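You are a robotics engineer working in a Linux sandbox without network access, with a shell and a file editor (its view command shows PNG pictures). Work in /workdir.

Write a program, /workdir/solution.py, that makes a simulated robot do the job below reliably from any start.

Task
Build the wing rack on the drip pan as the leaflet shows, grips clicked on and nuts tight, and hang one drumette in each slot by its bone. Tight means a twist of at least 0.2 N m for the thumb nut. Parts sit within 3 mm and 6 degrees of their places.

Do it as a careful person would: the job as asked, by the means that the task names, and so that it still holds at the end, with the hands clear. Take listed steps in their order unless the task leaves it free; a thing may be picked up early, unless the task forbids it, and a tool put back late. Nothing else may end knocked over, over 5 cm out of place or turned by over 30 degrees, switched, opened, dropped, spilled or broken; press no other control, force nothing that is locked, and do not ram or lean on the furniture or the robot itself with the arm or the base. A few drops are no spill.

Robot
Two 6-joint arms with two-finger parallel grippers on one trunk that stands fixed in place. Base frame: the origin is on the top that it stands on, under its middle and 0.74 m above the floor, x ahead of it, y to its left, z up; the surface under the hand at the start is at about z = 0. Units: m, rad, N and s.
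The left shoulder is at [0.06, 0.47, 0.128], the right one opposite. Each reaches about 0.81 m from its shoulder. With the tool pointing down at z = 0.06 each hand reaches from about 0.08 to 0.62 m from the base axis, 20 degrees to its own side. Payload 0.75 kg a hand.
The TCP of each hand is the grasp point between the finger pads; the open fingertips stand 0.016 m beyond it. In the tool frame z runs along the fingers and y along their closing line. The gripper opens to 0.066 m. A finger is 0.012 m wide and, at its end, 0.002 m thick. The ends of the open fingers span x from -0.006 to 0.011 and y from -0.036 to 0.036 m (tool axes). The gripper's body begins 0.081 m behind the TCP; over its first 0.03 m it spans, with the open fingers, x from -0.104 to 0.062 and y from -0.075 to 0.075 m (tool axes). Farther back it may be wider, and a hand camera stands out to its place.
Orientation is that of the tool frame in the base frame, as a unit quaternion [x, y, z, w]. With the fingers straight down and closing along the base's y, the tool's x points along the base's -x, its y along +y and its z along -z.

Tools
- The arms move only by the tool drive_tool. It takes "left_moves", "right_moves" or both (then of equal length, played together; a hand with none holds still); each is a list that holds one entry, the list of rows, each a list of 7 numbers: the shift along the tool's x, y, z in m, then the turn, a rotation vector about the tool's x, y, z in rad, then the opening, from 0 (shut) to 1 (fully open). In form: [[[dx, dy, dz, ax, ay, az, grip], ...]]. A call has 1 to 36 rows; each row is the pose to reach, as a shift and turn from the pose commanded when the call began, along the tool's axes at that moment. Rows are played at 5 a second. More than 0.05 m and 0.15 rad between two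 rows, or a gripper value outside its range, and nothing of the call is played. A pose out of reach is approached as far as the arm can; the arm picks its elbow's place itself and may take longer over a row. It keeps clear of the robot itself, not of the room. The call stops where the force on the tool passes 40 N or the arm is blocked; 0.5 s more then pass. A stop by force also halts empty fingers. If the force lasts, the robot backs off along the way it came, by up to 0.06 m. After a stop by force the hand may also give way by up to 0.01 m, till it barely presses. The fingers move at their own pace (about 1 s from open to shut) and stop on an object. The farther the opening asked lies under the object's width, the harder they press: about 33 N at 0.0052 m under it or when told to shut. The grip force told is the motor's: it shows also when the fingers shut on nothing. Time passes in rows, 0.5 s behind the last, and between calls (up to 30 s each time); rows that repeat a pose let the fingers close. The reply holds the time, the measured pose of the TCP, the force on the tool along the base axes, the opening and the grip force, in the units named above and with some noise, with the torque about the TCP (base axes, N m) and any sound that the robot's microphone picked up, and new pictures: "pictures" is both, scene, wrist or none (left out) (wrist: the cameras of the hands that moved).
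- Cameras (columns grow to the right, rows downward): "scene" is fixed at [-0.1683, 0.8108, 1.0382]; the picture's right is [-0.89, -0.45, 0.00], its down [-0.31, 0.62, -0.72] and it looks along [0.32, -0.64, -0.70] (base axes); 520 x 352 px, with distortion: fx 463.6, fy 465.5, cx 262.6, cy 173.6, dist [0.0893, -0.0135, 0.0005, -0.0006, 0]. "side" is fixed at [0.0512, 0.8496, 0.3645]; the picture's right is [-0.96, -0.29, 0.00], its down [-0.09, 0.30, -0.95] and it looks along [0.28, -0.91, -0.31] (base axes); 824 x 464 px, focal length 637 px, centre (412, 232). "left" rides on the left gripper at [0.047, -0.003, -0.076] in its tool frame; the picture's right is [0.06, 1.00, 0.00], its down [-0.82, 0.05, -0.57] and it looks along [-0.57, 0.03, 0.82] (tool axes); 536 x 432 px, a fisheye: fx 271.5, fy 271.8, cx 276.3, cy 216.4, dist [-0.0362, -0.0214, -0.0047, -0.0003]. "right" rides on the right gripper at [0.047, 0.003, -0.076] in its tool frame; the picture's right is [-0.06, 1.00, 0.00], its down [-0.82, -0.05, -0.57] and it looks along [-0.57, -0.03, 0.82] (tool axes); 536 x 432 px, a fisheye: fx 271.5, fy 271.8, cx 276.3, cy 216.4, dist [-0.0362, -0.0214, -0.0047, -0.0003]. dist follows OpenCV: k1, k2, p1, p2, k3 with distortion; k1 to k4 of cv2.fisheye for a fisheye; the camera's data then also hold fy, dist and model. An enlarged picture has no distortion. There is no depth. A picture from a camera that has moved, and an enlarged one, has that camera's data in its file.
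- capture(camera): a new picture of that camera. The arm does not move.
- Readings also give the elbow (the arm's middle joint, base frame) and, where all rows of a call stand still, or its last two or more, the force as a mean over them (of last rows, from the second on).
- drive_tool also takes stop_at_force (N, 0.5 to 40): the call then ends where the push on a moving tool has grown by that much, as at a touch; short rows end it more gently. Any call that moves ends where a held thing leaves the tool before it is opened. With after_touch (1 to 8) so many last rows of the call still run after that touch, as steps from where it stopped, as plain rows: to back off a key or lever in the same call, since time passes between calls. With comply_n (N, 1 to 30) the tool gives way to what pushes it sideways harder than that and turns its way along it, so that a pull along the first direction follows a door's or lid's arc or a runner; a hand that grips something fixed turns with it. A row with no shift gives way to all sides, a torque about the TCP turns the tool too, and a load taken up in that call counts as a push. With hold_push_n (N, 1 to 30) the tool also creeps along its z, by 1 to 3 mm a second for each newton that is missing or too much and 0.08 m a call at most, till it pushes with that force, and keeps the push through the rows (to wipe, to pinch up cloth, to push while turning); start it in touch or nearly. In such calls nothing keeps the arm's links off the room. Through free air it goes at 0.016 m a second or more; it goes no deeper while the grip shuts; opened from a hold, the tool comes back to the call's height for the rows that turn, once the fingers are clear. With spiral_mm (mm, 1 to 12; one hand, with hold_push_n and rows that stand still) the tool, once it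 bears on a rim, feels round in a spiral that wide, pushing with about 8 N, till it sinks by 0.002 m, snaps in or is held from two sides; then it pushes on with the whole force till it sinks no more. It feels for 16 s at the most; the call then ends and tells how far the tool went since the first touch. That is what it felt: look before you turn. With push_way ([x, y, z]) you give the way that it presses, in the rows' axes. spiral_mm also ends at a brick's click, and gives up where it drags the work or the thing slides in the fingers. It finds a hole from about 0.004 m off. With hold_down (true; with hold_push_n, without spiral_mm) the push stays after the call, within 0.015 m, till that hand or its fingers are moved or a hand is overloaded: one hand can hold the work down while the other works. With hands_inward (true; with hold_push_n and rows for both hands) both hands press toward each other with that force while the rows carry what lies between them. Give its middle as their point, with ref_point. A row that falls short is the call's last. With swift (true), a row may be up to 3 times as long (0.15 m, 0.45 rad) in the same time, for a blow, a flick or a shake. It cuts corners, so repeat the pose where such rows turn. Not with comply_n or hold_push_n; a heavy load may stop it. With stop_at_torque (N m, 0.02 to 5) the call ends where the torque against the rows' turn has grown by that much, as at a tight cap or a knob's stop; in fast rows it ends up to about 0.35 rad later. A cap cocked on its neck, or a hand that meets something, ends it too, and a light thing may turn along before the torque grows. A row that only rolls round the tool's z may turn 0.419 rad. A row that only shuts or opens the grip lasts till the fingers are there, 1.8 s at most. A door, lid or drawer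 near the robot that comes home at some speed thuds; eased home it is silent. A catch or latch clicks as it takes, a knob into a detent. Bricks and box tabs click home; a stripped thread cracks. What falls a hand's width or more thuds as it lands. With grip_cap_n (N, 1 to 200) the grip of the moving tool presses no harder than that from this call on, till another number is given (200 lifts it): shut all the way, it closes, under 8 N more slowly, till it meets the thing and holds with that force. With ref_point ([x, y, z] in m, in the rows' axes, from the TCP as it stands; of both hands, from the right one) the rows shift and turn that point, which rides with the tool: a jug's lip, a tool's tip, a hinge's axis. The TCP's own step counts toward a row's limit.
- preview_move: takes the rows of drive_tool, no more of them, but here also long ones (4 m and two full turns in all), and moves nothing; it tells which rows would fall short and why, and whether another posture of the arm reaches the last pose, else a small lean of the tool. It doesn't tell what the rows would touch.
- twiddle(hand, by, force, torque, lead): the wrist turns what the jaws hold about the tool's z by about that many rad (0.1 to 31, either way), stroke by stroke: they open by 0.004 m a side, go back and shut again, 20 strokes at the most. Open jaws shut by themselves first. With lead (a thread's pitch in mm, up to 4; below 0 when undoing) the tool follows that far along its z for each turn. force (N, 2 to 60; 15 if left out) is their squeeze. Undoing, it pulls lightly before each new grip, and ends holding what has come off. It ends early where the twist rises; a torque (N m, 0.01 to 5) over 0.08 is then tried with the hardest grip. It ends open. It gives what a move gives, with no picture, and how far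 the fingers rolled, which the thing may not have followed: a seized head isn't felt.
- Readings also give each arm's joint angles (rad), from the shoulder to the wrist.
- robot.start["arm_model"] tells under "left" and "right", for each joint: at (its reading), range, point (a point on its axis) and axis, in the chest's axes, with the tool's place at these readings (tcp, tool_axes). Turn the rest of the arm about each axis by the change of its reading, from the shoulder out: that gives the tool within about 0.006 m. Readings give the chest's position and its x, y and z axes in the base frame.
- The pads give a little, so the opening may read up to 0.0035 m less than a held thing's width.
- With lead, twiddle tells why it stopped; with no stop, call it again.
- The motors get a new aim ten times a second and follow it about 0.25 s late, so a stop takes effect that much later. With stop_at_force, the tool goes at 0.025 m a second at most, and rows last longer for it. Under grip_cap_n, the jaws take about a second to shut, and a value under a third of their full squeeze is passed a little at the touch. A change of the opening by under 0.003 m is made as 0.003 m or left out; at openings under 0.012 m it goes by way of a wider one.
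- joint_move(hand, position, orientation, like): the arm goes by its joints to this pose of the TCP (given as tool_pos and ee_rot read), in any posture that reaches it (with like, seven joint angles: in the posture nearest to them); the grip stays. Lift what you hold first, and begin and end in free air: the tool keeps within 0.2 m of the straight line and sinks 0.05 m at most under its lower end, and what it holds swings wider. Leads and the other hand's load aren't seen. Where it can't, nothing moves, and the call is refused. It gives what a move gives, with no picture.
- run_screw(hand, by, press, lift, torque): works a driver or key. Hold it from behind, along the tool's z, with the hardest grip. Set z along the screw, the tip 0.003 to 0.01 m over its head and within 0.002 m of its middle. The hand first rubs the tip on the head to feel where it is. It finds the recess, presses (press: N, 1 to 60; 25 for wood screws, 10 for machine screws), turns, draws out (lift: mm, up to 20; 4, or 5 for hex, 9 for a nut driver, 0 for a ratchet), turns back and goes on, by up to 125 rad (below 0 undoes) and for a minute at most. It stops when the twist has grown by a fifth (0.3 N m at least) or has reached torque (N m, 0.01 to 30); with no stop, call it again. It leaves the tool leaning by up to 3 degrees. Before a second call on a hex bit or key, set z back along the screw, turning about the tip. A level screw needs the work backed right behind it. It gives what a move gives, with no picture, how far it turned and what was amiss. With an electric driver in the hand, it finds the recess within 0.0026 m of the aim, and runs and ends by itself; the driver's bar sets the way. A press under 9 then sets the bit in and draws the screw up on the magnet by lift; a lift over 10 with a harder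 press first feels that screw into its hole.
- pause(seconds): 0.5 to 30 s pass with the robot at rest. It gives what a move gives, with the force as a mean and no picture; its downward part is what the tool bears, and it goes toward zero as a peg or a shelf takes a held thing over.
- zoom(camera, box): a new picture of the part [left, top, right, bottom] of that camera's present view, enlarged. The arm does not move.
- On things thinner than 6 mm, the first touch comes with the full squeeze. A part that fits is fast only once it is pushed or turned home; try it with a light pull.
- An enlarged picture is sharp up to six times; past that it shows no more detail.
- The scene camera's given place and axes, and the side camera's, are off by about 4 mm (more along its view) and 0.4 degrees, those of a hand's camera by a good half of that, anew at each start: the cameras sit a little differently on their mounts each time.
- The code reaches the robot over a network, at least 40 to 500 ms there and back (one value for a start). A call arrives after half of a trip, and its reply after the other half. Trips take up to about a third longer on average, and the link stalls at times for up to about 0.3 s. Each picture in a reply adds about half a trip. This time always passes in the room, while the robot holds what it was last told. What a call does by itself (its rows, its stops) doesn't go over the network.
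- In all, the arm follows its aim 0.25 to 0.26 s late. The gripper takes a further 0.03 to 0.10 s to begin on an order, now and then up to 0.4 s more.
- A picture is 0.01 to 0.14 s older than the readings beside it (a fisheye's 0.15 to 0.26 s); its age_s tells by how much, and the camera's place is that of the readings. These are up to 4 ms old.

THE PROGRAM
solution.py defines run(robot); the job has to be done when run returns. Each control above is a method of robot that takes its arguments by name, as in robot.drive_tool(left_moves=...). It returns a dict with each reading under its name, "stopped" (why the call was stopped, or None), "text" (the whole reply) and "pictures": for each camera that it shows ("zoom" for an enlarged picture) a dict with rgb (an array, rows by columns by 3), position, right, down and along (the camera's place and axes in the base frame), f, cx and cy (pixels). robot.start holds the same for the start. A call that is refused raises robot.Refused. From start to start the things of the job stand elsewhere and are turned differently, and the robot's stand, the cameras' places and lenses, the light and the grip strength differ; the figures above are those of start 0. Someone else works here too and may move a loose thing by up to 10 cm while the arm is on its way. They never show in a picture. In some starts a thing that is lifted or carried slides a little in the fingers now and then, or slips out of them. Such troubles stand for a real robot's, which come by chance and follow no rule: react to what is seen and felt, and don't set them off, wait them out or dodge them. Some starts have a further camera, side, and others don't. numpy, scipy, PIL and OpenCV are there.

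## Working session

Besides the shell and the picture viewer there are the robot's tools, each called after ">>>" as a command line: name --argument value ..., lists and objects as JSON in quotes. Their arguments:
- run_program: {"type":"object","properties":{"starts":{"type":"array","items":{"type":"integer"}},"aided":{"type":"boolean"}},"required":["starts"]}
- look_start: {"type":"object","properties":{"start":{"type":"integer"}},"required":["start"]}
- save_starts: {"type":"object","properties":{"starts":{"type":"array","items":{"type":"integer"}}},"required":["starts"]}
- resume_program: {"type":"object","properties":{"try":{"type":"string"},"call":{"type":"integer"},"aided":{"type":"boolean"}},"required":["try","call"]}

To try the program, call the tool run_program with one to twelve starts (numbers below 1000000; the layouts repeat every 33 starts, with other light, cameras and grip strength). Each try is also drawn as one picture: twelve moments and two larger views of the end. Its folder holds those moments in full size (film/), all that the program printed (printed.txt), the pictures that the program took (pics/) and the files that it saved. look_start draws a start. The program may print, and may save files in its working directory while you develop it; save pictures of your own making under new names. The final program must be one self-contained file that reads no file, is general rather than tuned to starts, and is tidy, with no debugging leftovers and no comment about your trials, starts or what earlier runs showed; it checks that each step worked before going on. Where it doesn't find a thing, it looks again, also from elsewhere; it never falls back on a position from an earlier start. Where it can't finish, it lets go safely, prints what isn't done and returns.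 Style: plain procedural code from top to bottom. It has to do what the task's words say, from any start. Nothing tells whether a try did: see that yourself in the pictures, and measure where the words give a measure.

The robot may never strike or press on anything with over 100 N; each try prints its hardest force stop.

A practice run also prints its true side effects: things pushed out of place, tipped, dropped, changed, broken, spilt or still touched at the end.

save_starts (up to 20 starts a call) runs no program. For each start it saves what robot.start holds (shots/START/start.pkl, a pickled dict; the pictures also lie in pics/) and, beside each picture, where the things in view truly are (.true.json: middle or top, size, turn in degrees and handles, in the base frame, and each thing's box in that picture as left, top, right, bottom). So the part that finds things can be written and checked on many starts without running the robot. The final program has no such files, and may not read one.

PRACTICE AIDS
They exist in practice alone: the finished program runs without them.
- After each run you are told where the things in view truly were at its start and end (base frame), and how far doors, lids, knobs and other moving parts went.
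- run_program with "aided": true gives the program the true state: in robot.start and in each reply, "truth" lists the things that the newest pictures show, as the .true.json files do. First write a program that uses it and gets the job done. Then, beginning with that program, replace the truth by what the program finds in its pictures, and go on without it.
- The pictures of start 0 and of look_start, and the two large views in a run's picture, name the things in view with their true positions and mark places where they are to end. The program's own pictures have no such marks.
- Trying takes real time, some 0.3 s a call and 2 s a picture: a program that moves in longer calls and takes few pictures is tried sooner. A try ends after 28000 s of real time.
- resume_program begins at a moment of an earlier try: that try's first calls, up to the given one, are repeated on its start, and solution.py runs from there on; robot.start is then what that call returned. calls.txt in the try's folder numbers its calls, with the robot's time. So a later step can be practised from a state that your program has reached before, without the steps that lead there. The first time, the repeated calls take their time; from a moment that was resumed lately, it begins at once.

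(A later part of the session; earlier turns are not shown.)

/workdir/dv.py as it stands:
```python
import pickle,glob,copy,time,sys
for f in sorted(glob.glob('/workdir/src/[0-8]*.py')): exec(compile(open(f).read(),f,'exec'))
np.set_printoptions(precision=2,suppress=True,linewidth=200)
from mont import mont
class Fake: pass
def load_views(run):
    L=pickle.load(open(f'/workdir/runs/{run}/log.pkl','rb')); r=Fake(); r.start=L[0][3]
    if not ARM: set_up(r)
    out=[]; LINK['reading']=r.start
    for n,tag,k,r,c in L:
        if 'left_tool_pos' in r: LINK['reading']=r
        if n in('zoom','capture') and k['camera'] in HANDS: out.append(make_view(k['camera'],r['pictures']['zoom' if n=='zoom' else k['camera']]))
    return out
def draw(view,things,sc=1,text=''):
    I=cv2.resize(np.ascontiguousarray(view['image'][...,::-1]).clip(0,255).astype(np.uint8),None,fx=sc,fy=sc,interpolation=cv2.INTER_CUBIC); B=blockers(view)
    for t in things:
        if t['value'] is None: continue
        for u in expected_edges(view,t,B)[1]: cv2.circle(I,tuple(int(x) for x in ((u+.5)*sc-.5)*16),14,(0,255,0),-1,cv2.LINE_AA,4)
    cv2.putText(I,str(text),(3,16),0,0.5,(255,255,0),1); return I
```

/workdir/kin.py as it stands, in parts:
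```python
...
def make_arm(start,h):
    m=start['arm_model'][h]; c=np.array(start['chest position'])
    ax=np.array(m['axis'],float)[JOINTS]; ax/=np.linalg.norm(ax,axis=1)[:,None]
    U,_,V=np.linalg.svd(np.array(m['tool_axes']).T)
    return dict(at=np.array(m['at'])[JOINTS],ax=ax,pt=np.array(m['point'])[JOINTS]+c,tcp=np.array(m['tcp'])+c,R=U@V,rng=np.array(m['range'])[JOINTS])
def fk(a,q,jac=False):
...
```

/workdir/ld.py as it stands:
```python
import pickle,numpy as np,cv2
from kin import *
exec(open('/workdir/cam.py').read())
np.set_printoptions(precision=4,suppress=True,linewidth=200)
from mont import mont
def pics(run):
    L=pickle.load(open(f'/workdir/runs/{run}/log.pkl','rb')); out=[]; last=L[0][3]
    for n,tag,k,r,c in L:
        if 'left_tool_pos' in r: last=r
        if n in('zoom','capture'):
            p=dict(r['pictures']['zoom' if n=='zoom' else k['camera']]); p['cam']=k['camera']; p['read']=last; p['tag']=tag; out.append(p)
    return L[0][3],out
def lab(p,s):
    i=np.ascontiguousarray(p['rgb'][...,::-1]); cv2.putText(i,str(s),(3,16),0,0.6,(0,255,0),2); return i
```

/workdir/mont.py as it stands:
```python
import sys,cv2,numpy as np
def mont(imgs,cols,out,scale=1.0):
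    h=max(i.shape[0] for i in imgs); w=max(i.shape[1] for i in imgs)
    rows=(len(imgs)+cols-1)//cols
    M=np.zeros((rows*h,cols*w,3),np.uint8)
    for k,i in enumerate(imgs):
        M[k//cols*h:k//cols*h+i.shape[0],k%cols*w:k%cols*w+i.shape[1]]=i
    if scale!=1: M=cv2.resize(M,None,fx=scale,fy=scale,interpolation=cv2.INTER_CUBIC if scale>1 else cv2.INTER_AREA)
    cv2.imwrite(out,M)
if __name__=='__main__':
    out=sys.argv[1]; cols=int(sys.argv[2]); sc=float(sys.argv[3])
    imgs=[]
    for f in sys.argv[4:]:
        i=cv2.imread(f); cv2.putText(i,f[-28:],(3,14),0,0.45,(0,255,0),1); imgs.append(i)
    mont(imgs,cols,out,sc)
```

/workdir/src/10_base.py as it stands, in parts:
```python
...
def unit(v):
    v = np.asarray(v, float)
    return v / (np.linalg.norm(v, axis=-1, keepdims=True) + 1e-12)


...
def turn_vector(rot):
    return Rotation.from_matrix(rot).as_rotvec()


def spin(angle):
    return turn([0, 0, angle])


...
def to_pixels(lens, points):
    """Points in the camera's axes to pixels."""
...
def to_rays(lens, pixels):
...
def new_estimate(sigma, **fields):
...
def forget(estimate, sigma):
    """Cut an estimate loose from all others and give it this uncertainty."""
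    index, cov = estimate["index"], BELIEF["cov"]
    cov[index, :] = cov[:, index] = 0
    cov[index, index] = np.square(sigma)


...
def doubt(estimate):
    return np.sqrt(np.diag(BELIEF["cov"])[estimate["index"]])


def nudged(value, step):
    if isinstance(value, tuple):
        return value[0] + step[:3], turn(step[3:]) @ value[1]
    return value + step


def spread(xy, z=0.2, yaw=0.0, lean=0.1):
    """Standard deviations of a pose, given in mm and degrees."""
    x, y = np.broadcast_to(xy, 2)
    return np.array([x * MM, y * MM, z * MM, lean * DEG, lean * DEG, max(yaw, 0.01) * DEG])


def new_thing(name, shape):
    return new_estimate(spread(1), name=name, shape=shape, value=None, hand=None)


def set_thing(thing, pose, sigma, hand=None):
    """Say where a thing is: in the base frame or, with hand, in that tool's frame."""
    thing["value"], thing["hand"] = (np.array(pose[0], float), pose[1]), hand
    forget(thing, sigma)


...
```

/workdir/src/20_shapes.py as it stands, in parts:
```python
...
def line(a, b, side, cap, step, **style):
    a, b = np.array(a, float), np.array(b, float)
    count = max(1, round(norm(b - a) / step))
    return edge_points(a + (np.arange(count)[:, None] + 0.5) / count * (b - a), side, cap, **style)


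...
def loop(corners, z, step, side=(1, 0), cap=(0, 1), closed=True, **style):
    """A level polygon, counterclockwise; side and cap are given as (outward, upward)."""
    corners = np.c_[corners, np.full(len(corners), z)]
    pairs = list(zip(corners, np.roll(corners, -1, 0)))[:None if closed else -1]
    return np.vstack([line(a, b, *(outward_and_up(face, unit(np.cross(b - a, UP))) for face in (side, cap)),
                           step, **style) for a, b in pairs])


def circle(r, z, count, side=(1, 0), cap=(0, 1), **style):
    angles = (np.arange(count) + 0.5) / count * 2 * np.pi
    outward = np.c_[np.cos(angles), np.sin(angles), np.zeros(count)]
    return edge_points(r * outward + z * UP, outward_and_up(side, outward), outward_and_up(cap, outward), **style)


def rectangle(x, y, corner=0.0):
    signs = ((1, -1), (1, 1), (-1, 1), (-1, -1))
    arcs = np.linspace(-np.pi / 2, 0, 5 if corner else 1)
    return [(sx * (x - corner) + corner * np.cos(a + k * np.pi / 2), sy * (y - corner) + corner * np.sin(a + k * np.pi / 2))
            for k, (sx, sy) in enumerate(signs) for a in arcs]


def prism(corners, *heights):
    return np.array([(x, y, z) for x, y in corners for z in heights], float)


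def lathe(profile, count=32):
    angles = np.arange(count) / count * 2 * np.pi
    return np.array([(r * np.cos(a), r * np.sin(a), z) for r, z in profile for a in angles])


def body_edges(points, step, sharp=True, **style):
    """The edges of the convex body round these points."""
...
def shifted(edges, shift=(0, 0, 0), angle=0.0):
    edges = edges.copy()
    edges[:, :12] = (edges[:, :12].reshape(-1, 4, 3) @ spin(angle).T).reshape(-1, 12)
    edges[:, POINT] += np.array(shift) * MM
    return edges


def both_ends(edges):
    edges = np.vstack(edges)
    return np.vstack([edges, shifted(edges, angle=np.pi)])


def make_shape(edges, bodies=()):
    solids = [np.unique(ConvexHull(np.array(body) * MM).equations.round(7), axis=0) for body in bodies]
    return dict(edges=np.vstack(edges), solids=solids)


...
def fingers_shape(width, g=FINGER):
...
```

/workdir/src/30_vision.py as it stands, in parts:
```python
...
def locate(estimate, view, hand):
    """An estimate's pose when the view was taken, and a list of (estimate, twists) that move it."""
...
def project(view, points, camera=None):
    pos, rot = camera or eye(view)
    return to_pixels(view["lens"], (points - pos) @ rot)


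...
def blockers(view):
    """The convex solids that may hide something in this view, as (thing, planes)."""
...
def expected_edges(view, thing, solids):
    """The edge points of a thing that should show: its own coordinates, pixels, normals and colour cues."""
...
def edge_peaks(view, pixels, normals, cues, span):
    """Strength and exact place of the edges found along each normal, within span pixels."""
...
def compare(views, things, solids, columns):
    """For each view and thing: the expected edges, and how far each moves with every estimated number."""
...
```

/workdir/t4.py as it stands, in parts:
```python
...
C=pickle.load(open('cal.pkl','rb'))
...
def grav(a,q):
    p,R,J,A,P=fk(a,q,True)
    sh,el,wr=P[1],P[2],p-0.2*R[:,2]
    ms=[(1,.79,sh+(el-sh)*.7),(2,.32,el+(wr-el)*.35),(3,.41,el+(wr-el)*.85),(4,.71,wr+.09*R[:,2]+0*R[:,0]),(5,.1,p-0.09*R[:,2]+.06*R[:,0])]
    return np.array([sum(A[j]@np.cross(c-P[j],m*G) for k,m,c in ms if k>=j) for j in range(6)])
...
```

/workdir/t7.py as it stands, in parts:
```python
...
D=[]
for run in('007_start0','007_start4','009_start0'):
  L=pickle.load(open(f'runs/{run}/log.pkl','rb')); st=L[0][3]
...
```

View /workdir/v/a.png

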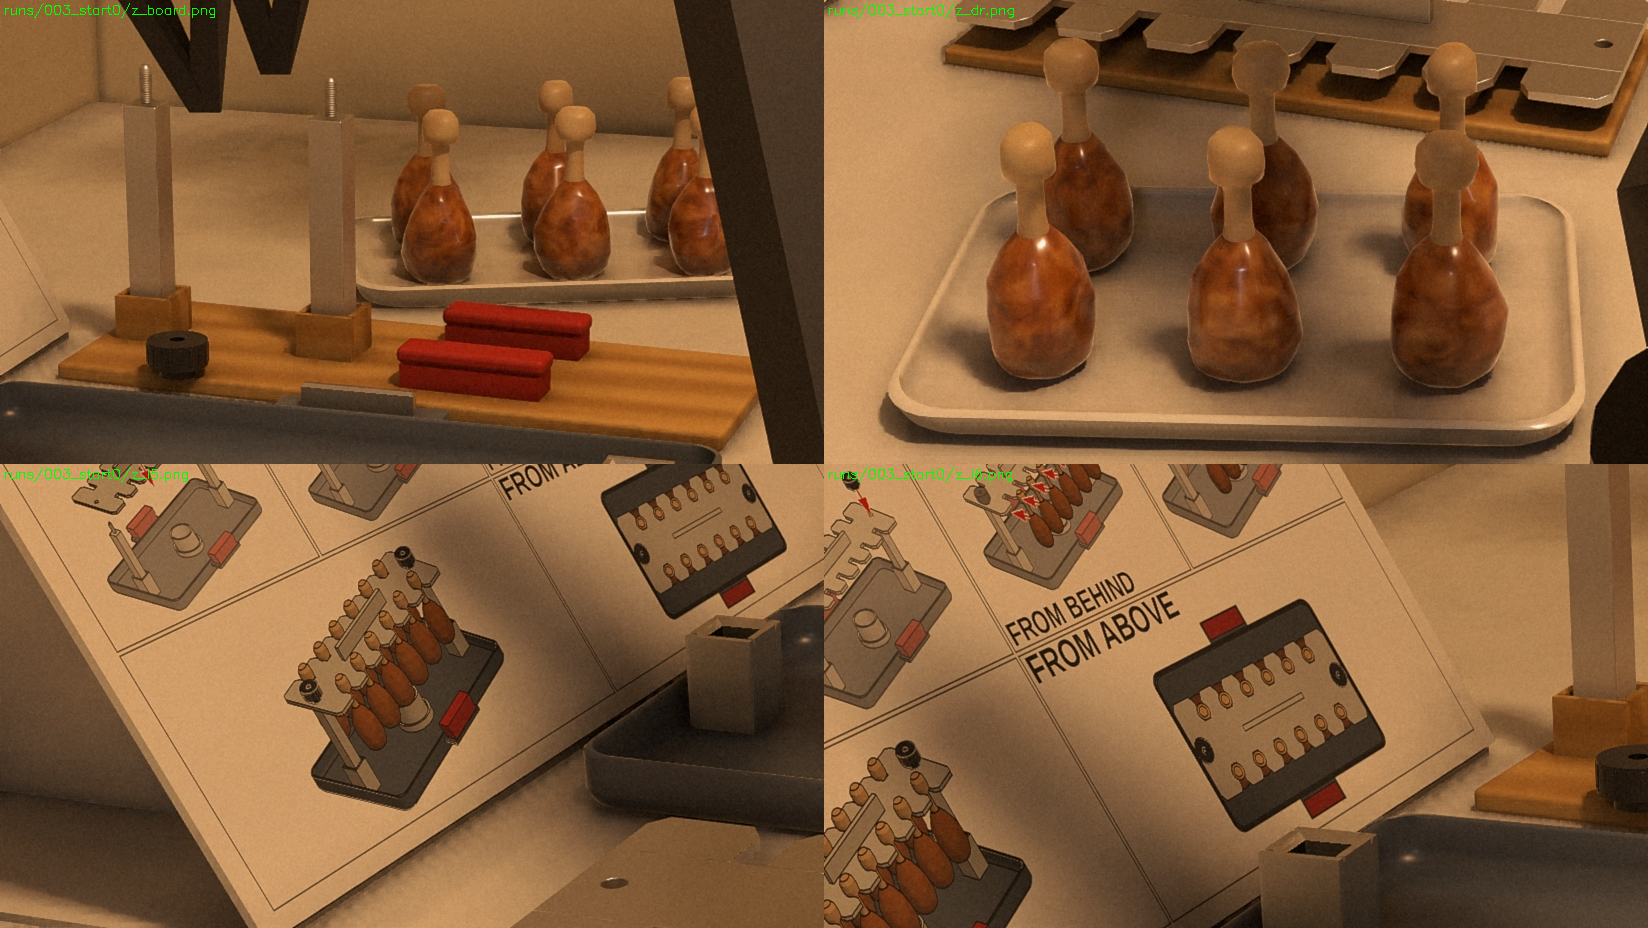

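```bash
cd /workdir; cat > ms.py <<'E'
from dv import *
from scipy.spatial import cKDTree
def measure(views,things,fn,g,free,widths=(6,4,3,2,1.5,1),sig=1.5,shake=SHAKE):
    g=dict(g); keys=[(v['hand'],tuple(v['joints'][v['hand']].round(2))) for v in views]; sh={k:new_estimate(shake,value=np.zeros(6)) for k in keys}
    for v,k in zip(views,keys): v['shake']=sh[k]
    act=list(things)+list(sh.values()); cols=np.concatenate([e['index'] for e in act]); sd=np.r_[np.concatenate([doubt(e) for e in act]),[sig]*len(free)]; tot=np.zeros(len(sd))
    def shape(v,t,gg): return fn(gg) if t['name']!='fingers' else fingers_shape(v['opening'][t['hand']],gg)
    for w in widths:
        S0=fn(g); dS=[fn(dict(g,**{f:g[f]+1e-3})) for f in free]
        for t in things: t['shape']=S0
        B=[blockers(v) for v in views]; F=compare(views,things,B,cols); J=[];ST=[];PL=[]
        for it in F:
            v=it['view']; t=things[it['number']]; own=expected_edges(v,t,B[[id(x) for x in views].index(id(v))])[0]; pos,rot=locate(t,v,t['hand'])[0]; cam=eye(v)
            E=S0['edges']; sight=unit((cam[0]-pos)@rot-E[:,POINT]); out=unit(np.cross(E[:,ALONG],sight))*np.sign((sight*E[:,CAP]).sum(1))[:,None]
            i=cKDTree(E[:,POINT]+E[:,[RADIUS]]*out).query(own)[1]; D=[]
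            for s in dS:
                P=s['edges'][:,POINT]+s['edges'][:,[RADIUS]]*out if len(s['edges'])==len(E) else None
                d=np.zeros(len(i)) if P is None else ((project(v,P[i]@rot.T+pos,cam)-it['pixels'])*it['normals']).sum(1)*1e3
                D.append(np.where(np.abs(d)>300,0,d))
            k=max(1,v['lens']['f']/500)
            a,b=edge_peaks(v,it['pixels'],it['normals'],it['cues'],40); J.append(np.column_stack([it['slopes']]+D)/k); ST.append(a); PL.append(b/k)
        J=np.vstack(J)*sd; ST=np.vstack(ST); PL=np.vstack(PL); st=np.zeros(len(sd)); r=np.arange(len(J))
        for _ in range(4):
            near=ST*np.exp(-.5*((PL-(J@st)[:,None])/w)**2); p=near.argmax(1); W=near[r,p]*2
            H=np.eye(len(sd))+J.T@(J*W[:,None]); st=np.linalg.solve(H,J.T@(W*PL[r,p])-tot)
        tot+=st; d=st*sd
        for k,e in enumerate(act): e['value']=nudged(e['value'],d[6*k:6*k+6])
        for k,f in enumerate(free): g[f]+=d[len(cols)+k]
    err=np.sqrt(np.diag(np.linalg.inv(H)))[len(cols):]*sig
    for t in things: t['shape']=fn(g)
    print('share',round(W.mean()/2,2),' '.join(f'{f}={g[f]:.2f}({e:.2f})' for f,e in zip(free,err)))
    for t in things: print('  ',t['name'],t['value'][0]*1000,turn_vector(t['value'][1])/DEG)
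    return g
def calibrated(run,cal='007_start0'):
    a,b=pickle.load(open(f'cal_{cal}.pkl','rb')); ARM.update(a); BELIEF.update(b); return load_views(run)
def grip(g):
    return make_shape([loop(rectangle(g['x'],g['y'],g['c']),g['h'],2,cue=GREENER,radius=g['r'],kind=SMOOTH),
        body_edges(prism(rectangle(g['bx'],g['by']),0,g['bh']),2,cue=GREENER)],[prism(rectangle(g['x']-.5,g['y']-.5),g['h']-5,g['h']-.5),prism(rectangle(g['bx'],g['by']),0,g['h']-1)])
def cup(g):
    return make_shape([circle(g['r'],g['h'],60),circle(g['ri'],g['h'],60,(-1,0)),circle(g['r'],0,60,cap=(0,-1)),circle(g['ri'],g['f'],40,(0,1),(-1,0))[:0]],[lathe([(g['r'],0),(g['r'],g['h'])],16)])
def post(g):
    return make_shape([loop(rectangle(g['a'],g['a']),g['h'],1.5,radius=.3,kind=SMOOTH)]+[shifted(line([g['a'],g['a'],25],[g['a'],g['a'],g['h']-2],[1,0,0],[0,1,0],4,radius=.3,kind=SMOOTH),angle=k*np.pi/2) for k in range(4)]+
      [body_edges(lathe([(g['r'],g['h']+1),(g['r'],g['t']-g['c']),(g['rt'],g['t'])],16),1.5,sharp=False),circle(g['rt'],g['t'],16,(1,1)),loop(rectangle(g['o'],g['o']),g['oh'],3)],
      [prism(rectangle(g['a'],g['a']),0,g['h']),lathe([(g['r'],g['h']),(g['r'],g['t'])],12)])
def nut(g):
    return make_shape([circle(g['r'],g['h'],48),circle(g['r'],g['b'],48,cap=(0,-1),cue=BRIGHTER),circle(g['ri'],g['h'],20,(-1,0),cue=DARKER,kind=MARKED)],[lathe([(g['r'],g['b']),(g['r'],g['h'])],16)])
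def plate(g):
    xs=[(k-2.5)*g['p'] for k in range(6)]; pts=[(g['x'],g['yi']),(g['x'],g['y']-g['cy']),(g['x']-g['cx'],g['y'])]
    for x in xs[::-1]: pts+=[(x+g['s']+g['cx'],g['y']),(x+g['s'],g['y']-g['cy']),(x+g['s'],g['yi']),(x-g['s'],g['yi']),(x-g['s'],g['y']-g['cy']),(x-g['s']-g['cx'],g['y'])]
    pts+=[(-g['x']+g['cx'],g['y']),(-g['x'],g['y']-g['cy']),(-g['x'],-g['yi'])]
    return make_shape([both_ends([loop(pts,g['t'],4,closed=False),shifted(circle(g['r'],g['t'],20,(-1,0),cue=DARKER,kind=MARKED),(g['hx'],0,0))]),loop(rectangle(g['rx'],g['ry']),g['rh'],3.3)],[prism(rectangle(g['rx'],g['ry']),0,g['rh'])])
E
cat > t9.py <<'E'
from ms import *
V=calibrated('006_start0'); I=[]
def thing(n,sh,p,yaw,sg):
    t=new_thing(n,sh); set_thing(t,(np.array(p)*MM,spin(yaw*DEG)),sg); return t
def onplane(v,uv,z):
    c,R=eye(v); d=R@to_rays(v['lens'],uv); return (c+d*(z*MM-c[2])/d[2])*1000
def go(name,fn,g,ps,ids,show,free=None,z=0.2,**k):
    T=[thing(name,fn(g),p,y,spread(3,z,3)) for p,y in ps]; vs=[V[i] for i in ids]
    for t in T: print(fit(vs,[t],0)); forget(t,spread(2,z,2))
    g=measure(vs,T,fn,g,free or list(g),**k); I.extend(draw(V[i],T,text=i) for i in show); return g
print(onplane(V[18],[190,395],24),onplane(V[19],[197,325],24),onplane(V[26],[467,480],22))
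go('grip',grip,dict(x=27,y=8,c=2,h=16,r=2,bx=26.3,by=7.3,bh=10.5),[([*onplane(V[18],[190,395],24)[:2],8],-3),([*onplane(V[19],[197,325],24)[:2],8],-3)],[12,16,18,19,28],[16,18,28])
go('cup',cup,dict(r=22.5,ri=19.5,h=28,f=2),[([93,-152,0],0)],[34,36],[34,36])
go('post',post,dict(a=8,h=108,r=3,t=124,c=1.5,rt=2,o=12,oh=17),[([414,-236,8],-3),([502,-241,8],-3)],[21,22,23,25,26,28,29],[21,25,28])
go('nut',nut,dict(r=12,h=14,b=4,ri=3),[([*onplane(V[26],[467,480],22)[:2],8],0)],[22,26,29],[26])
mont(I,3,'v/a.png')
E
python3 t9.py
```

```text
[ 334.35 -201.61   24.  ] [ 332.86 -263.28   24.  ] [ 467.2  -184.16   22.  ]
[0.39]
[0.3]
share 0.55 x=29.57(0.14) y=9.34(0.20) c=3.29(0.53) h=16.39(1.06) r=1.64(1.24) bx=27.64(0.08) by=9.13(0.04) bh=12.20(0.09)
   grip [ 333.03 -202.82    8.07] [-0.14 -0.03 -2.87]
   grip [ 333.37 -263.24    8.03] [-0.15 -0.   -3.08]
[0.64]
share 0.69 r=22.86(0.07) ri=19.92(0.06) h=25.11(0.31) f=2.00(1.50)
   cup [  88.92 -150.4     0.11] [ 0.   -0.04  0.  ]
[0.33]
[0.52]
share 0.58 a=8.01(0.03) h=106.88(0.24) r=3.08(0.04) t=123.45(0.21) c=0.08(0.29) rt=3.02(0.03) o=11.62(0.05) oh=21.43(0.72)
   post [ 411.23 -236.45    8.05] [-0.34 -0.62 -2.82]
   post [ 499.86 -242.      7.92] [ 0.02 -0.   -2.49]
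[0.19]
share 0.66 r=13.35(0.08) h=16.41(0.83) b=4.89(0.89) ri=3.35(0.05)
   nut [ 465.39 -185.06    8.06] [-0.02 -0.01 -0.  ]
```

View /workdir/v/a.png

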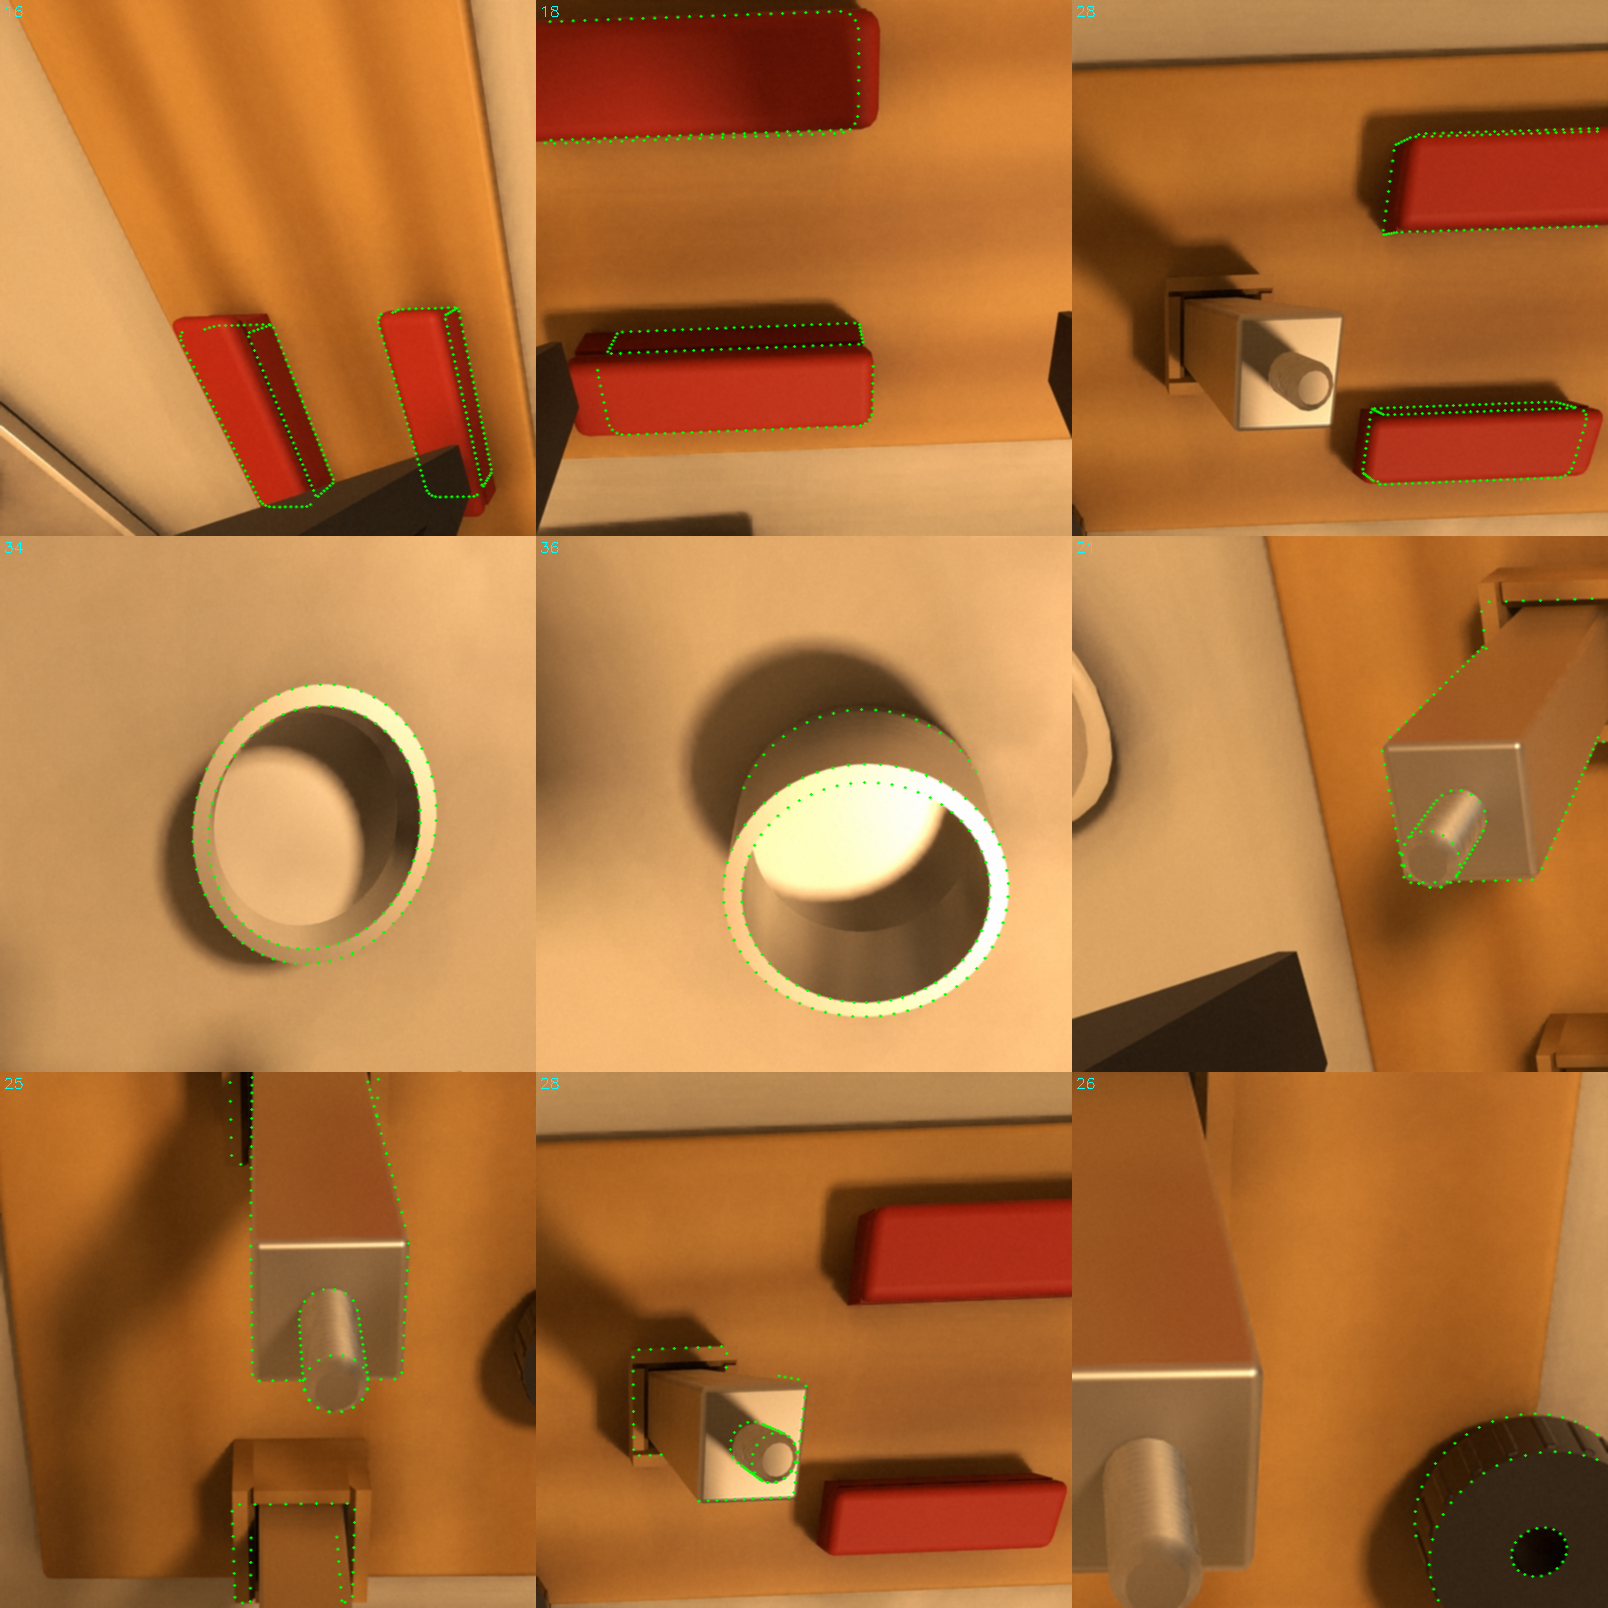

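```bash
cd /workdir; cat > t10.py <<'E'
from t4 import *
def sk(v): return np.array([[0,-v[2],v[1]],[v[2],0,-v[0]],[-v[1],v[0],0]])
def des(a,q,t,feats):
    p,R,J,A,P=fk(a,q,True); Jc=np.vstack([np.cross(A,t-P).T,A.T]); tau=grav(a,q)
    cols=[Jc,np.block([[R,np.zeros((3,3))],[np.zeros((3,3)),R]])]; sg=[[.03]*6,[.003]*3+[.005]*3]; nm=[f'o{j}' for j in range(6)]+['mx','my','mz','rx','ry','rz']
    if 'c' in feats: cols.append((Jc*tau)[:,1:5]); sg.append([.003,.003,.02,.02]); nm+=[f'c{j}' for j in range(1,5)]
    if 'B' in feats: cols.append(np.block([[np.eye(3),-sk(t-P[0])],[np.zeros((3,3)),np.eye(3)]])[:,:5]); sg.append([.003]*3+[.005]*2); nm+=['Bx','By','Bz','Brx','Bry']
    if 'L' in feats: cols.append(np.vstack([np.c_[(P[2]-P[1])/.3,(p-.2*R[:,2]-P[2])/.3],np.zeros((3,2))])); sg.append([.002]*2); nm+=['l1','l2']
    if 'g' in feats: cols.append(Jc*(q-a['at'])); sg.append([.005]*6); nm+=[f'g{j}' for j in range(6)]
    return np.hstack(cols),np.concatenate(sg),nm
for run,(am,ch,D) in C.items():
  c=np.array([.373,-.04 if run[-1]=='0' else .06,0.015])
  for feats in ['','c','B','L','g','cBLg']:
    A=[];Y=[]
    for x in D:
        a=make_arm({'arm_model':am,'chest position':ch},x[0]); M,sg,nm=des(a,x[1],x[3][0],feats); T=np.eye(6); T[:3,3:]=-sk(c-x[3][0]); M=T@M; Z=0*M
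        A.append(np.hstack([M if x[0]=='right' else Z,Z if x[0]=='right' else M,-np.eye(6)[:,[0,1,2,5]]])); Y.append(T@x[4])
    A=np.array(A);y=np.array(Y); sg=np.r_[sg,sg,.02,.02,.0003,.02]; s=np.r_[.0003,.0003,.0005,.003,.003,.0012]; w=np.ones(len(y))
    for it in range(10):
        Aw=(A/s[:,None]*w[:,None,None]).reshape(-1,len(sg)); yw=(y/s*w[:,None]).ravel(); H=Aw.T@Aw+np.diag(1/sg**2)
        th=np.linalg.solve(H,Aw.T@yw); r=y-A@th; w=1/np.sqrt(1+((r/s)**2).mean(1)/2)
    cost=(12*np.log(1+((r/s)**2).mean(1)/2)).sum()+((th/sg)**2).sum()+np.linalg.slogdet(H*sg*sg[:,None])[1]
    print(run,feats,'cost',round(cost),'pan',th[-4:]*1000,'sd',np.sqrt(np.diag(np.linalg.inv(H)))[-4:]*1000)
    if feats: 
      for k in(0,1): print('     ',' '.join(f'{n}={v*1000:.1f}' for n,v in list(zip(nm,th[k*len(nm):]))[12:]))
E
python3 t10.py
```

```text
007_start0  cost 923 pan [-4.9428 -0.4297 -0.054  -0.1688] sd [0.2385 0.2315 0.2565 0.5387]
007_start0 c cost 942 pan [-5.0955 -0.3134 -0.1023 -0.0371] sd [0.2572 0.2891 0.2814 0.5586]
      c1=-0.1 c2=0.8 c3=4.5 c4=-2.3
      c1=0.3 c2=-1.4 c3=0.2 c4=-1.4
007_start0 B cost 842 pan [-5.3381 -0.7306 -0.0265 -0.4641] sd [2.1294 2.5034 0.2972 4.3284]
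      Bx=0.0 By=-1.5 Bz=0.8 Brx=-3.5 Bry=9.2
      Bx=0.1 By=1.5 Bz=1.8 Brx=0.5 Bry=0.3
007_start0 L cost 927 pan [-5.1968  0.0489 -0.1973  0.1916] sd [0.2721 0.3507 0.2644 0.587 ]
      l1=-0.5 l2=0.6
      l1=-0.2 l2=-1.0
007_start0 g cost 913 pan [-6.0188 -0.6534 -0.0646 -0.3956] sd [0.2822 0.4915 0.2754 0.645 ]
      g0=3.9 g1=-0.0 g2=-0.8 g3=-3.8 g4=-0.4 g5=0.3
      g0=3.1 g1=2.0 g2=0.0 g3=-1.0 g4=-0.2 g5=-0.0
007_start0 cBLg cost 893 pan [-5.0955 -0.5791 -0.0425 -0.2431] sd [2.1457 2.5803 0.2976 4.3586]
      c1=0.0 c2=-0.7 c3=-0.7 c4=3.3 Bx=-0.0 By=-1.9 Bz=1.4 Brx=-0.1 Bry=7.1 l1=0.0 l2=1.2 g0=0.0 g1=0.1 g2=-0.2 g3=-2.8 g4=0.6 g5=0.0
      c1=-0.4 c2=-1.0 c3=-0.4 c4=3.7 Bx=0.1 By=1.9 Bz=2.8 Brx=-0.4 Bry=-0.4 l1=0.1 l2=-0.8 g0=0.1 g1=0.8 g2=1.7 g3=-1.8 g4=0.3 g5=-0.3
007_start4  cost 1026 pan [-0.5857 -0.5805 -0.3004 -0.4121] sd [0.2477 0.2348 0.2611 0.5655]
007_start4 c cost 1050 pan [-0.6413 -0.5797 -0.2203 -0.4199] sd [0.27   0.2962 0.2829 0.5952]
      c1=0.1 c2=-1.3 c3=-2.3 c4=-2.2
      c1=0.2 c2=1.4 c3=0.2 c4=-2.5
007_start4 B cost 979 pan [-0.5242 -0.7156 -0.0404 -0.9382] sd [2.1398 2.5043 0.2972 4.3329]
      Bx=-0.1 By=-0.7 Bz=2.7 Brx=-2.4 Bry=2.1
      Bx=0.1 By=0.8 Bz=1.3 Brx=-4.4 Bry=5.4
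007_start4 L cost 1033 pan [-0.3822  0.0289 -0.2353  0.2169] sd [0.2817 0.3613 0.2688 0.612 ]
      l1=0.9 l2=0.1
      l1=-0.0 l2=-0.3
007_start4 g cost 1041 pan [-1.022  -0.5951 -0.1991 -0.4858] sd [0.2996 0.5138 0.2771 0.6658]
      g0=3.6 g1=4.8 g2=3.4 g3=-0.6 g4=0.4 g5=0.1
      g0=1.5 g1=1.0 g2=0.2 g3=0.0 g4=0.5 g5=-0.2
007_start4 cBLg cost 1014 pan [ 0.1428 -0.5121 -0.0344 -0.5495] sd [2.1545 2.5769 0.2976 4.3584]
      c1=0.6 c2=-0.9 c3=0.3 c4=-1.5 Bx=-0.1 By=-1.7 Bz=3.3 Brx=-0.9 Bry=0.9 l1=0.6 l2=0.3 g0=0.5 g1=-0.9 g2=3.2 g3=-2.6 g4=-1.3 g5=-0.2
      c1=-0.5 c2=0.8 c3=2.7 c4=1.0 Bx=0.1 By=1.7 Bz=0.1 Brx=-6.7 Bry=4.1 l1=1.3 l2=0.9 g0=-0.7 g1=0.3 g2=-1.9 g3=1.5 g4=0.5 g5=-0.3
```

```bash
cd /workdir; sed -i "s/def measure(views,things,fn,g,free,widths=(6,4,3,2,1.5,1),sig=1.5,shake=SHAKE):/def measure(views,things,fn,g,free,widths=(6,4,3,2,1.5,1),sig=1.5,shake=SHAKE,extra=[]):/; s/act=list(things)+list(sh.values());/act=list(things)+list(sh.values())+extra;/" ms.py
cat >> ms.py <<'E'
PAN=dict(hx=155,hy=85,r=14,h=19.1,tu=35.9,tv=108.1,tz=16.5,ru=24,rv=98.5,rz=26,su=136.5,so=12.4,si=9.9,sh=8.3,sz=38,ro=28.1,ri=25,rh=23.5,riz=12)
def panf(g):
    inward, slope_in = (-1, 0), (-1, 1); R=lambda a:rectangle(a,a)
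    socket = np.vstack([loop(R(g['so']), g['sz'], 3),loop(R(g['si']), g['sz'], 3, slope_in, fine=True),loop(R(g['sh']), g['sz']-2.4, 3.2, inward, slope_in, cue=DARKER, kind=MARKED, fine=True)])
    tab = loop([(g['tu'], 88), (g['tu'], g['tv']), (-g['tu'], g['tv']), (-g['tu'], 88)], g['tz'], 4, closed=False,cue=WARMER, radius=0.5, kind=SMOOTH)
    rib = np.vstack([loop(rectangle(g['ru'], 1), g['rz'], 4, (1, 1), fine=True),loop(rectangle(g['ru'], 2), g['rz']-1.5, 4, (1, 0), (1, 1), cue=DARKER, kind=MARKED, fine=True)])
    return make_shape([loop(rectangle(g['hx'], g['hy'], g['r']), g['h'], 6, cue=WARMER, radius=1, kind=SMOOTH),
             both_ends([shifted(socket, (g['su'], 0, 0)), tab, shifted(rib, (0, g['rv'], 0))]),
             circle(g['ro'], g['riz'], 40, cue=DARKER, kind=MARKED),circle(g['ri'], g['riz'], 40, slope_in, fine=True),circle(g['rh'], g['riz']-1.5, 40, inward, slope_in, cue=DARKER, kind=MARKED, fine=True)])
def arms():
    out=[]
    for h in HANDS: forget(ARM[h]['offsets'],[.02]*6); forget(ARM[h]['mount'],spread(2.5,2.5,.3,.3)); out+=[ARM[h]['offsets'],ARM[h]['mount']]
    return out
def show_arms():
    for h in HANDS: print(h,ARM[h]['offsets']['value']*1000,(ARM[h]['mount']['value'][0]-ARM[h]['given_mount'][0])*1000,turn_vector(ARM[h]['mount']['value'][1]@ARM[h]['given_mount'][1].T)*1000)
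E
cat > t11.py <<'E'
from ms import *
s=sys.argv[1]
V=calibrated('007_start'+s,'007_start'+s)
if s=='0': V+=load_views('006_start0')[:16]+load_views('005_start0')
for h in HANDS: ARM[h]['fingers']['value']=None
pan=[e for e in BELIEF['estimates'] if e.get('name')=='pan'][0]
V=[v for v in V if fit([v],[pan])[0]>.35]; print(len(V),sum(v['lens']['f']>400 for v in V))
forget(pan,spread(3,.05,1,.01))
g=measure(V,[pan],panf,PAN,[k for k in PAN if s=='0' or k in('hx','hy','h','tu','tv','tz','su','so','sz','ro','riz')],(2,1.5,1,1),extra=arms(),shake=SHAKE*.7); show_arms()
mont([draw(V[i],[pan],1.5,i) for i in range(0,len(V),len(V)//4)][:4],2,'v/a.png')
pickle.dump((ARM,BELIEF),open(f'cal_b{s}.pkl','wb'))
E
python3 t11.py 4; python3 t11.py 0
```

```text
70 0
share 0.55 hx=154.42(0.09) hy=84.33(0.06) h=20.49(0.42) tu=35.93(0.07) tv=108.12(0.08) tz=16.46(0.43) su=135.90(0.07) so=12.65(0.02) sz=38.61(0.41) ro=28.08(0.02) riz=12.82(0.41)
   pan [371.79  59.65  -0.04] [ 0.16 -0.15 -0.02]
left [-11.36  -5.73   0.98  32.01   6.04  23.27] [-1.66  0.16  1.83] [-2.14  3.11 -0.55]
right [  3.92  -3.02   3.05 -11.71   9.27  23.8 ] [2.04 0.41 1.15] [-1.86 -1.01  0.46]
106 10
share 0.56 hx=154.72(0.07) hy=84.61(0.05) r=14.04(0.10) h=21.12(0.35) tu=36.07(0.05) tv=107.92(0.06) tz=16.95(0.35) ru=23.87(0.09) rv=98.07(0.06) rz=27.98(0.42) su=135.78(0.06) so=12.45(0.01) si=9.86(0.02) sh=8.26(0.02) sz=39.50(0.34) ro=28.06(0.02) ri=24.95(0.03) rh=23.51(0.03) riz=13.86(0.34)
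   pan [367.6  -40.33   0.05] [-0.08 -0.18  0.02]
left [ -7.88 -10.1    7.66  22.22  21.72  31.5 ] [ 2.72  0.15 -2.7 ] [ 0.75 -1.71 -0.73]
right [-1.23 -5.62  1.05 -4.24 38.18 18.27] [-0.12  0.28  0.63] [ 1.34 -0.24  0.49]
```

View /workdir/v/a.png

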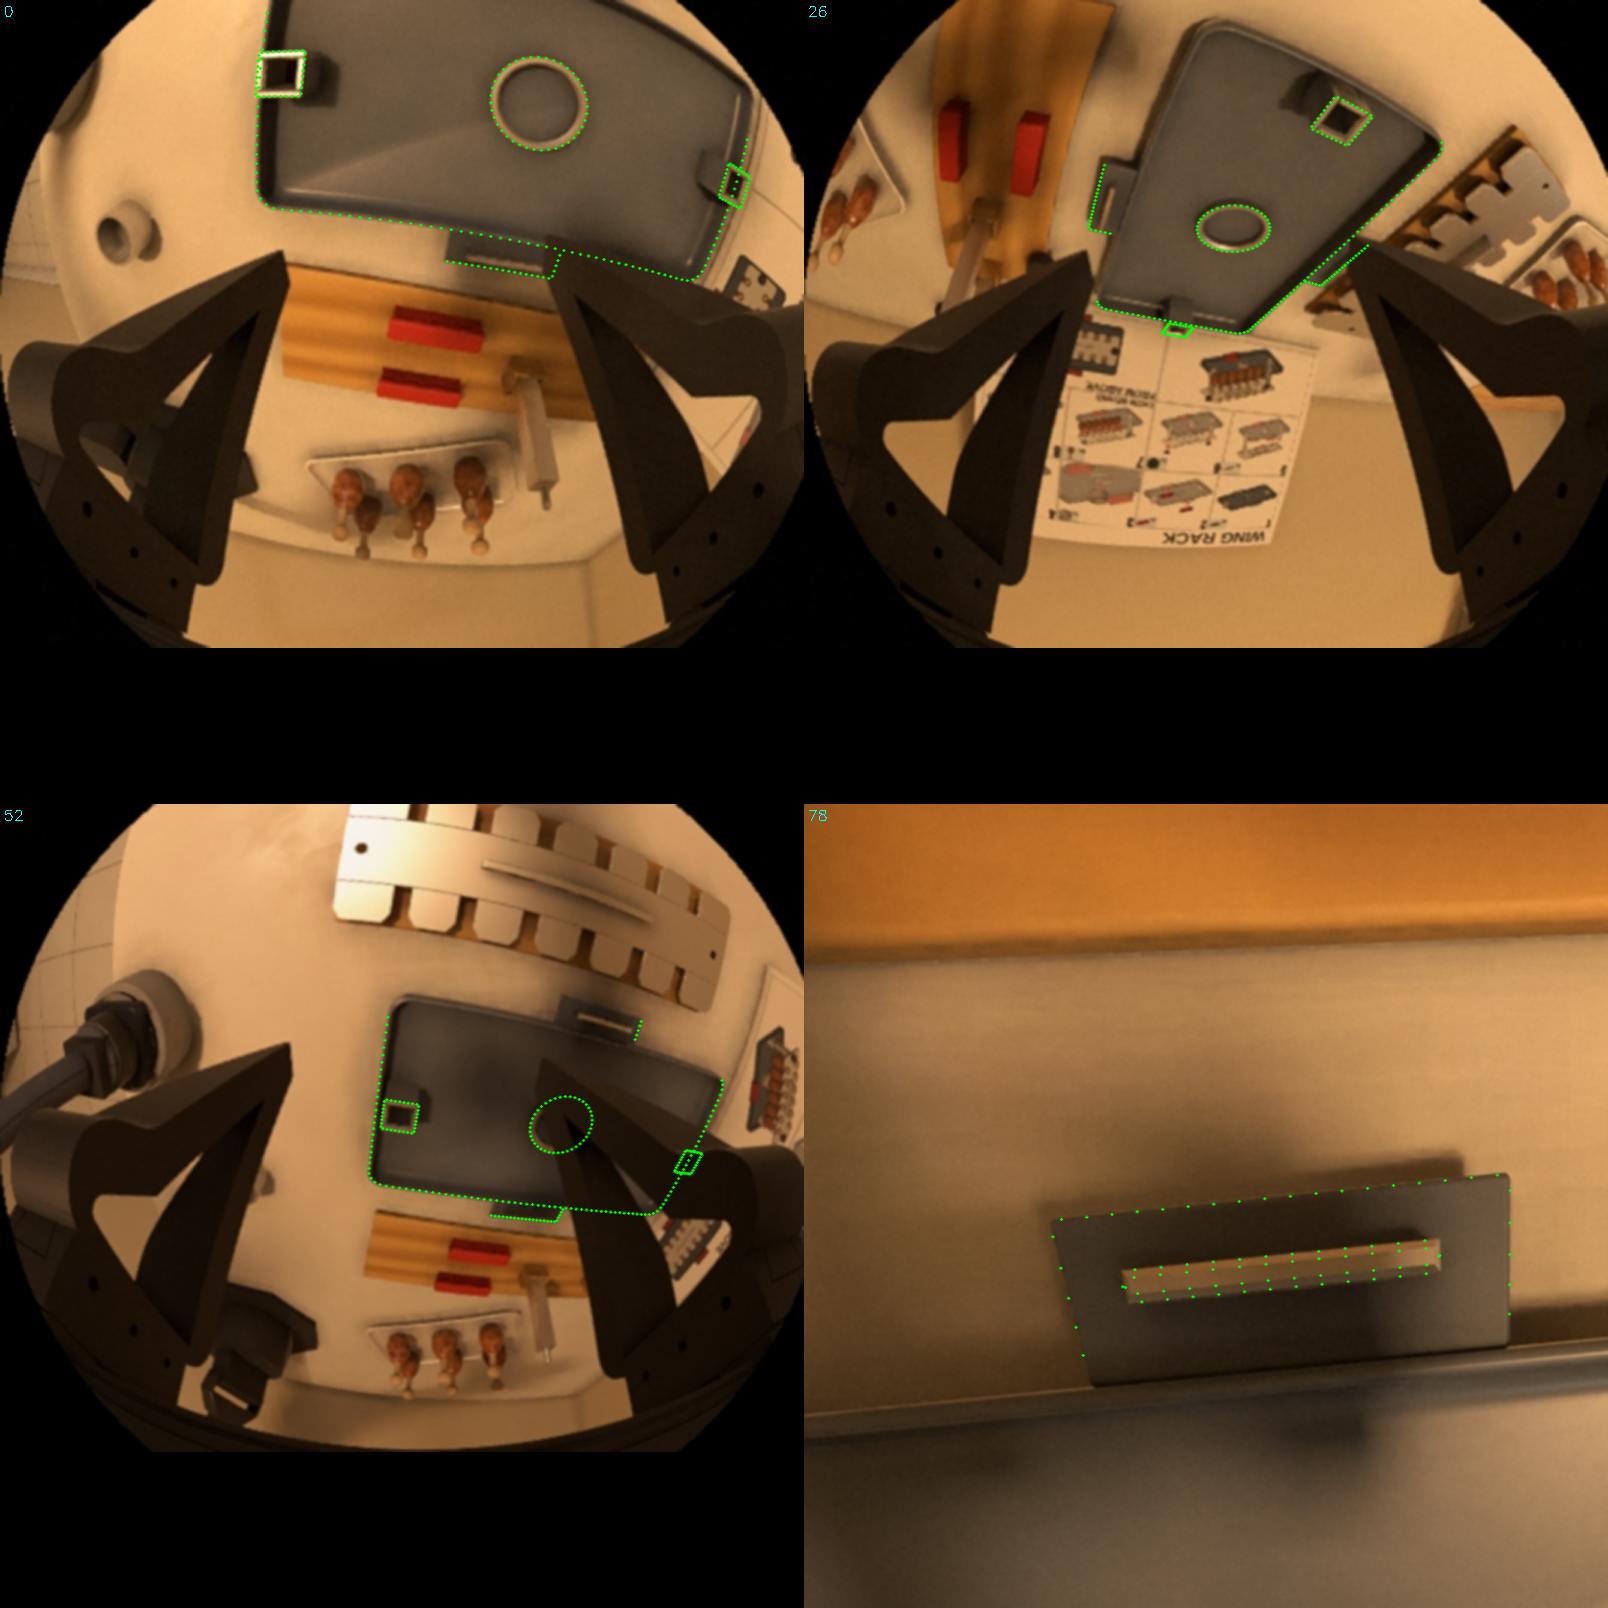

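```bash
cd /workdir; sed -i "s/\[k for k in PAN if s=='0' or k in('hx','hy','h','tu','tv','tz','su','so','sz','ro','riz')\]/[k for k in PAN if k!='sz' and (s=='0' or k in('hx','hy','h','tu','tv','tz','su','so','ro','riz'))]/" t11.py; python3 t11.py 4; python3 t11.py 0
cat > t12.py <<'E'
from ms import *
from scipy.optimize import least_squares
V=calibrated('009_start0','b0'); Z=V[1::2]; m=ARM['right']['mount']['value']
obs={'A':[(0,-1,110,207),(0,1,434,187),(1,-1,158,204),(1,1,384,190),(2,-1,197,201),(2,1,344,192),(3,-1,231,199),(3,1,310,194)],
'B':[(0,-1,122,248),(0,1,428,232),(1,-1,167,246),(1,1,380,235),(2,-1,204,244),(2,1,342,237),(3,-1,236,242),(3,1,310,238)],
'knee':[(2,-1,40,327),(2,1,488,305),(3,-1,124,324),(3,1,412,309),(4,-1,168,323),(4,1,374,312)],
'kneeout':[(3,-1,0,300),(4,-1,16,312),(4,1,520,287),(5,-1,56,309),(5,1,478,289)],
'bump':[(3,-1,66,317),(3,1,452,298),(4,-1,132,314),(4,1,398,301),(5,-1,180,311),(5,1,334,303)]}
for n,o in obs.items():
    f=lambda x:np.concatenate([to_pixels(Z[k]['lens'],(np.array([x[0],x[3]+s*(Z[k]['opening']['right']*500+x[1]),x[2]])*MM-m[0])@m[1])-[u,v] for k,s,u,v in o])
    r=least_squares(f,[5,0,10,0]); print(n,r.x,np.abs(r.fun).max())
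E
python3 t12.py
```

```text
70 0
share 0.55 hx=154.46(0.08) hy=84.35(0.05) h=19.87(0.07) tu=35.95(0.07) tv=108.16(0.08) tz=15.84(0.11) su=135.94(0.07) so=12.66(0.02) ro=28.08(0.02) riz=12.20(0.06)
   pan [371.91  59.62  -0.03] [ 0.16 -0.15 -0.02]
left [-11.5   -5.15   1.35  31.96   5.27  23.13] [-1.65  0.16  1.99] [-2.16  3.15 -0.55]
right [  3.72  -2.81   3.71 -11.74   8.52  23.65] [2.06 0.4  1.38] [-1.83 -0.94  0.45]
106 10
share 0.56 hx=154.80(0.07) hy=84.65(0.05) r=14.04(0.10) h=19.60(0.06) tu=36.09(0.05) tv=107.98(0.06) tz=15.44(0.08) ru=23.89(0.09) rv=98.12(0.06) rz=26.53(0.25) su=135.84(0.06) so=12.45(0.01) si=9.86(0.02) sh=8.26(0.02) ro=28.08(0.02) ri=24.96(0.03) rh=23.52(0.03) riz=12.36(0.05)
   pan [367.81 -40.32   0.07] [-0.09 -0.18  0.01]
left [-8.19 -9.36  9.34 22.13 19.72 31.1 ] [ 2.8   0.17 -2.23] [ 0.74 -1.73 -0.7 ]
right [-1.48 -4.37  2.01 -4.4  36.42 18.12] [-0.11  0.29  1.12] [ 1.34 -0.09  0.47]
A [ 8.05  0.06 15.62  1.3 ] 0.8338028131242368
B [-1.78 -0.06 15.33  1.26] 0.6682496922854853
knee [ 18.19   6.91 -37.73   1.62] 8.084691915784504
kneeout [ 11.69  28.11 -24.99   1.03] 13.155181782977365
bump [ 27.09   5.76 -48.28   1.87] 13.482101573341083
```

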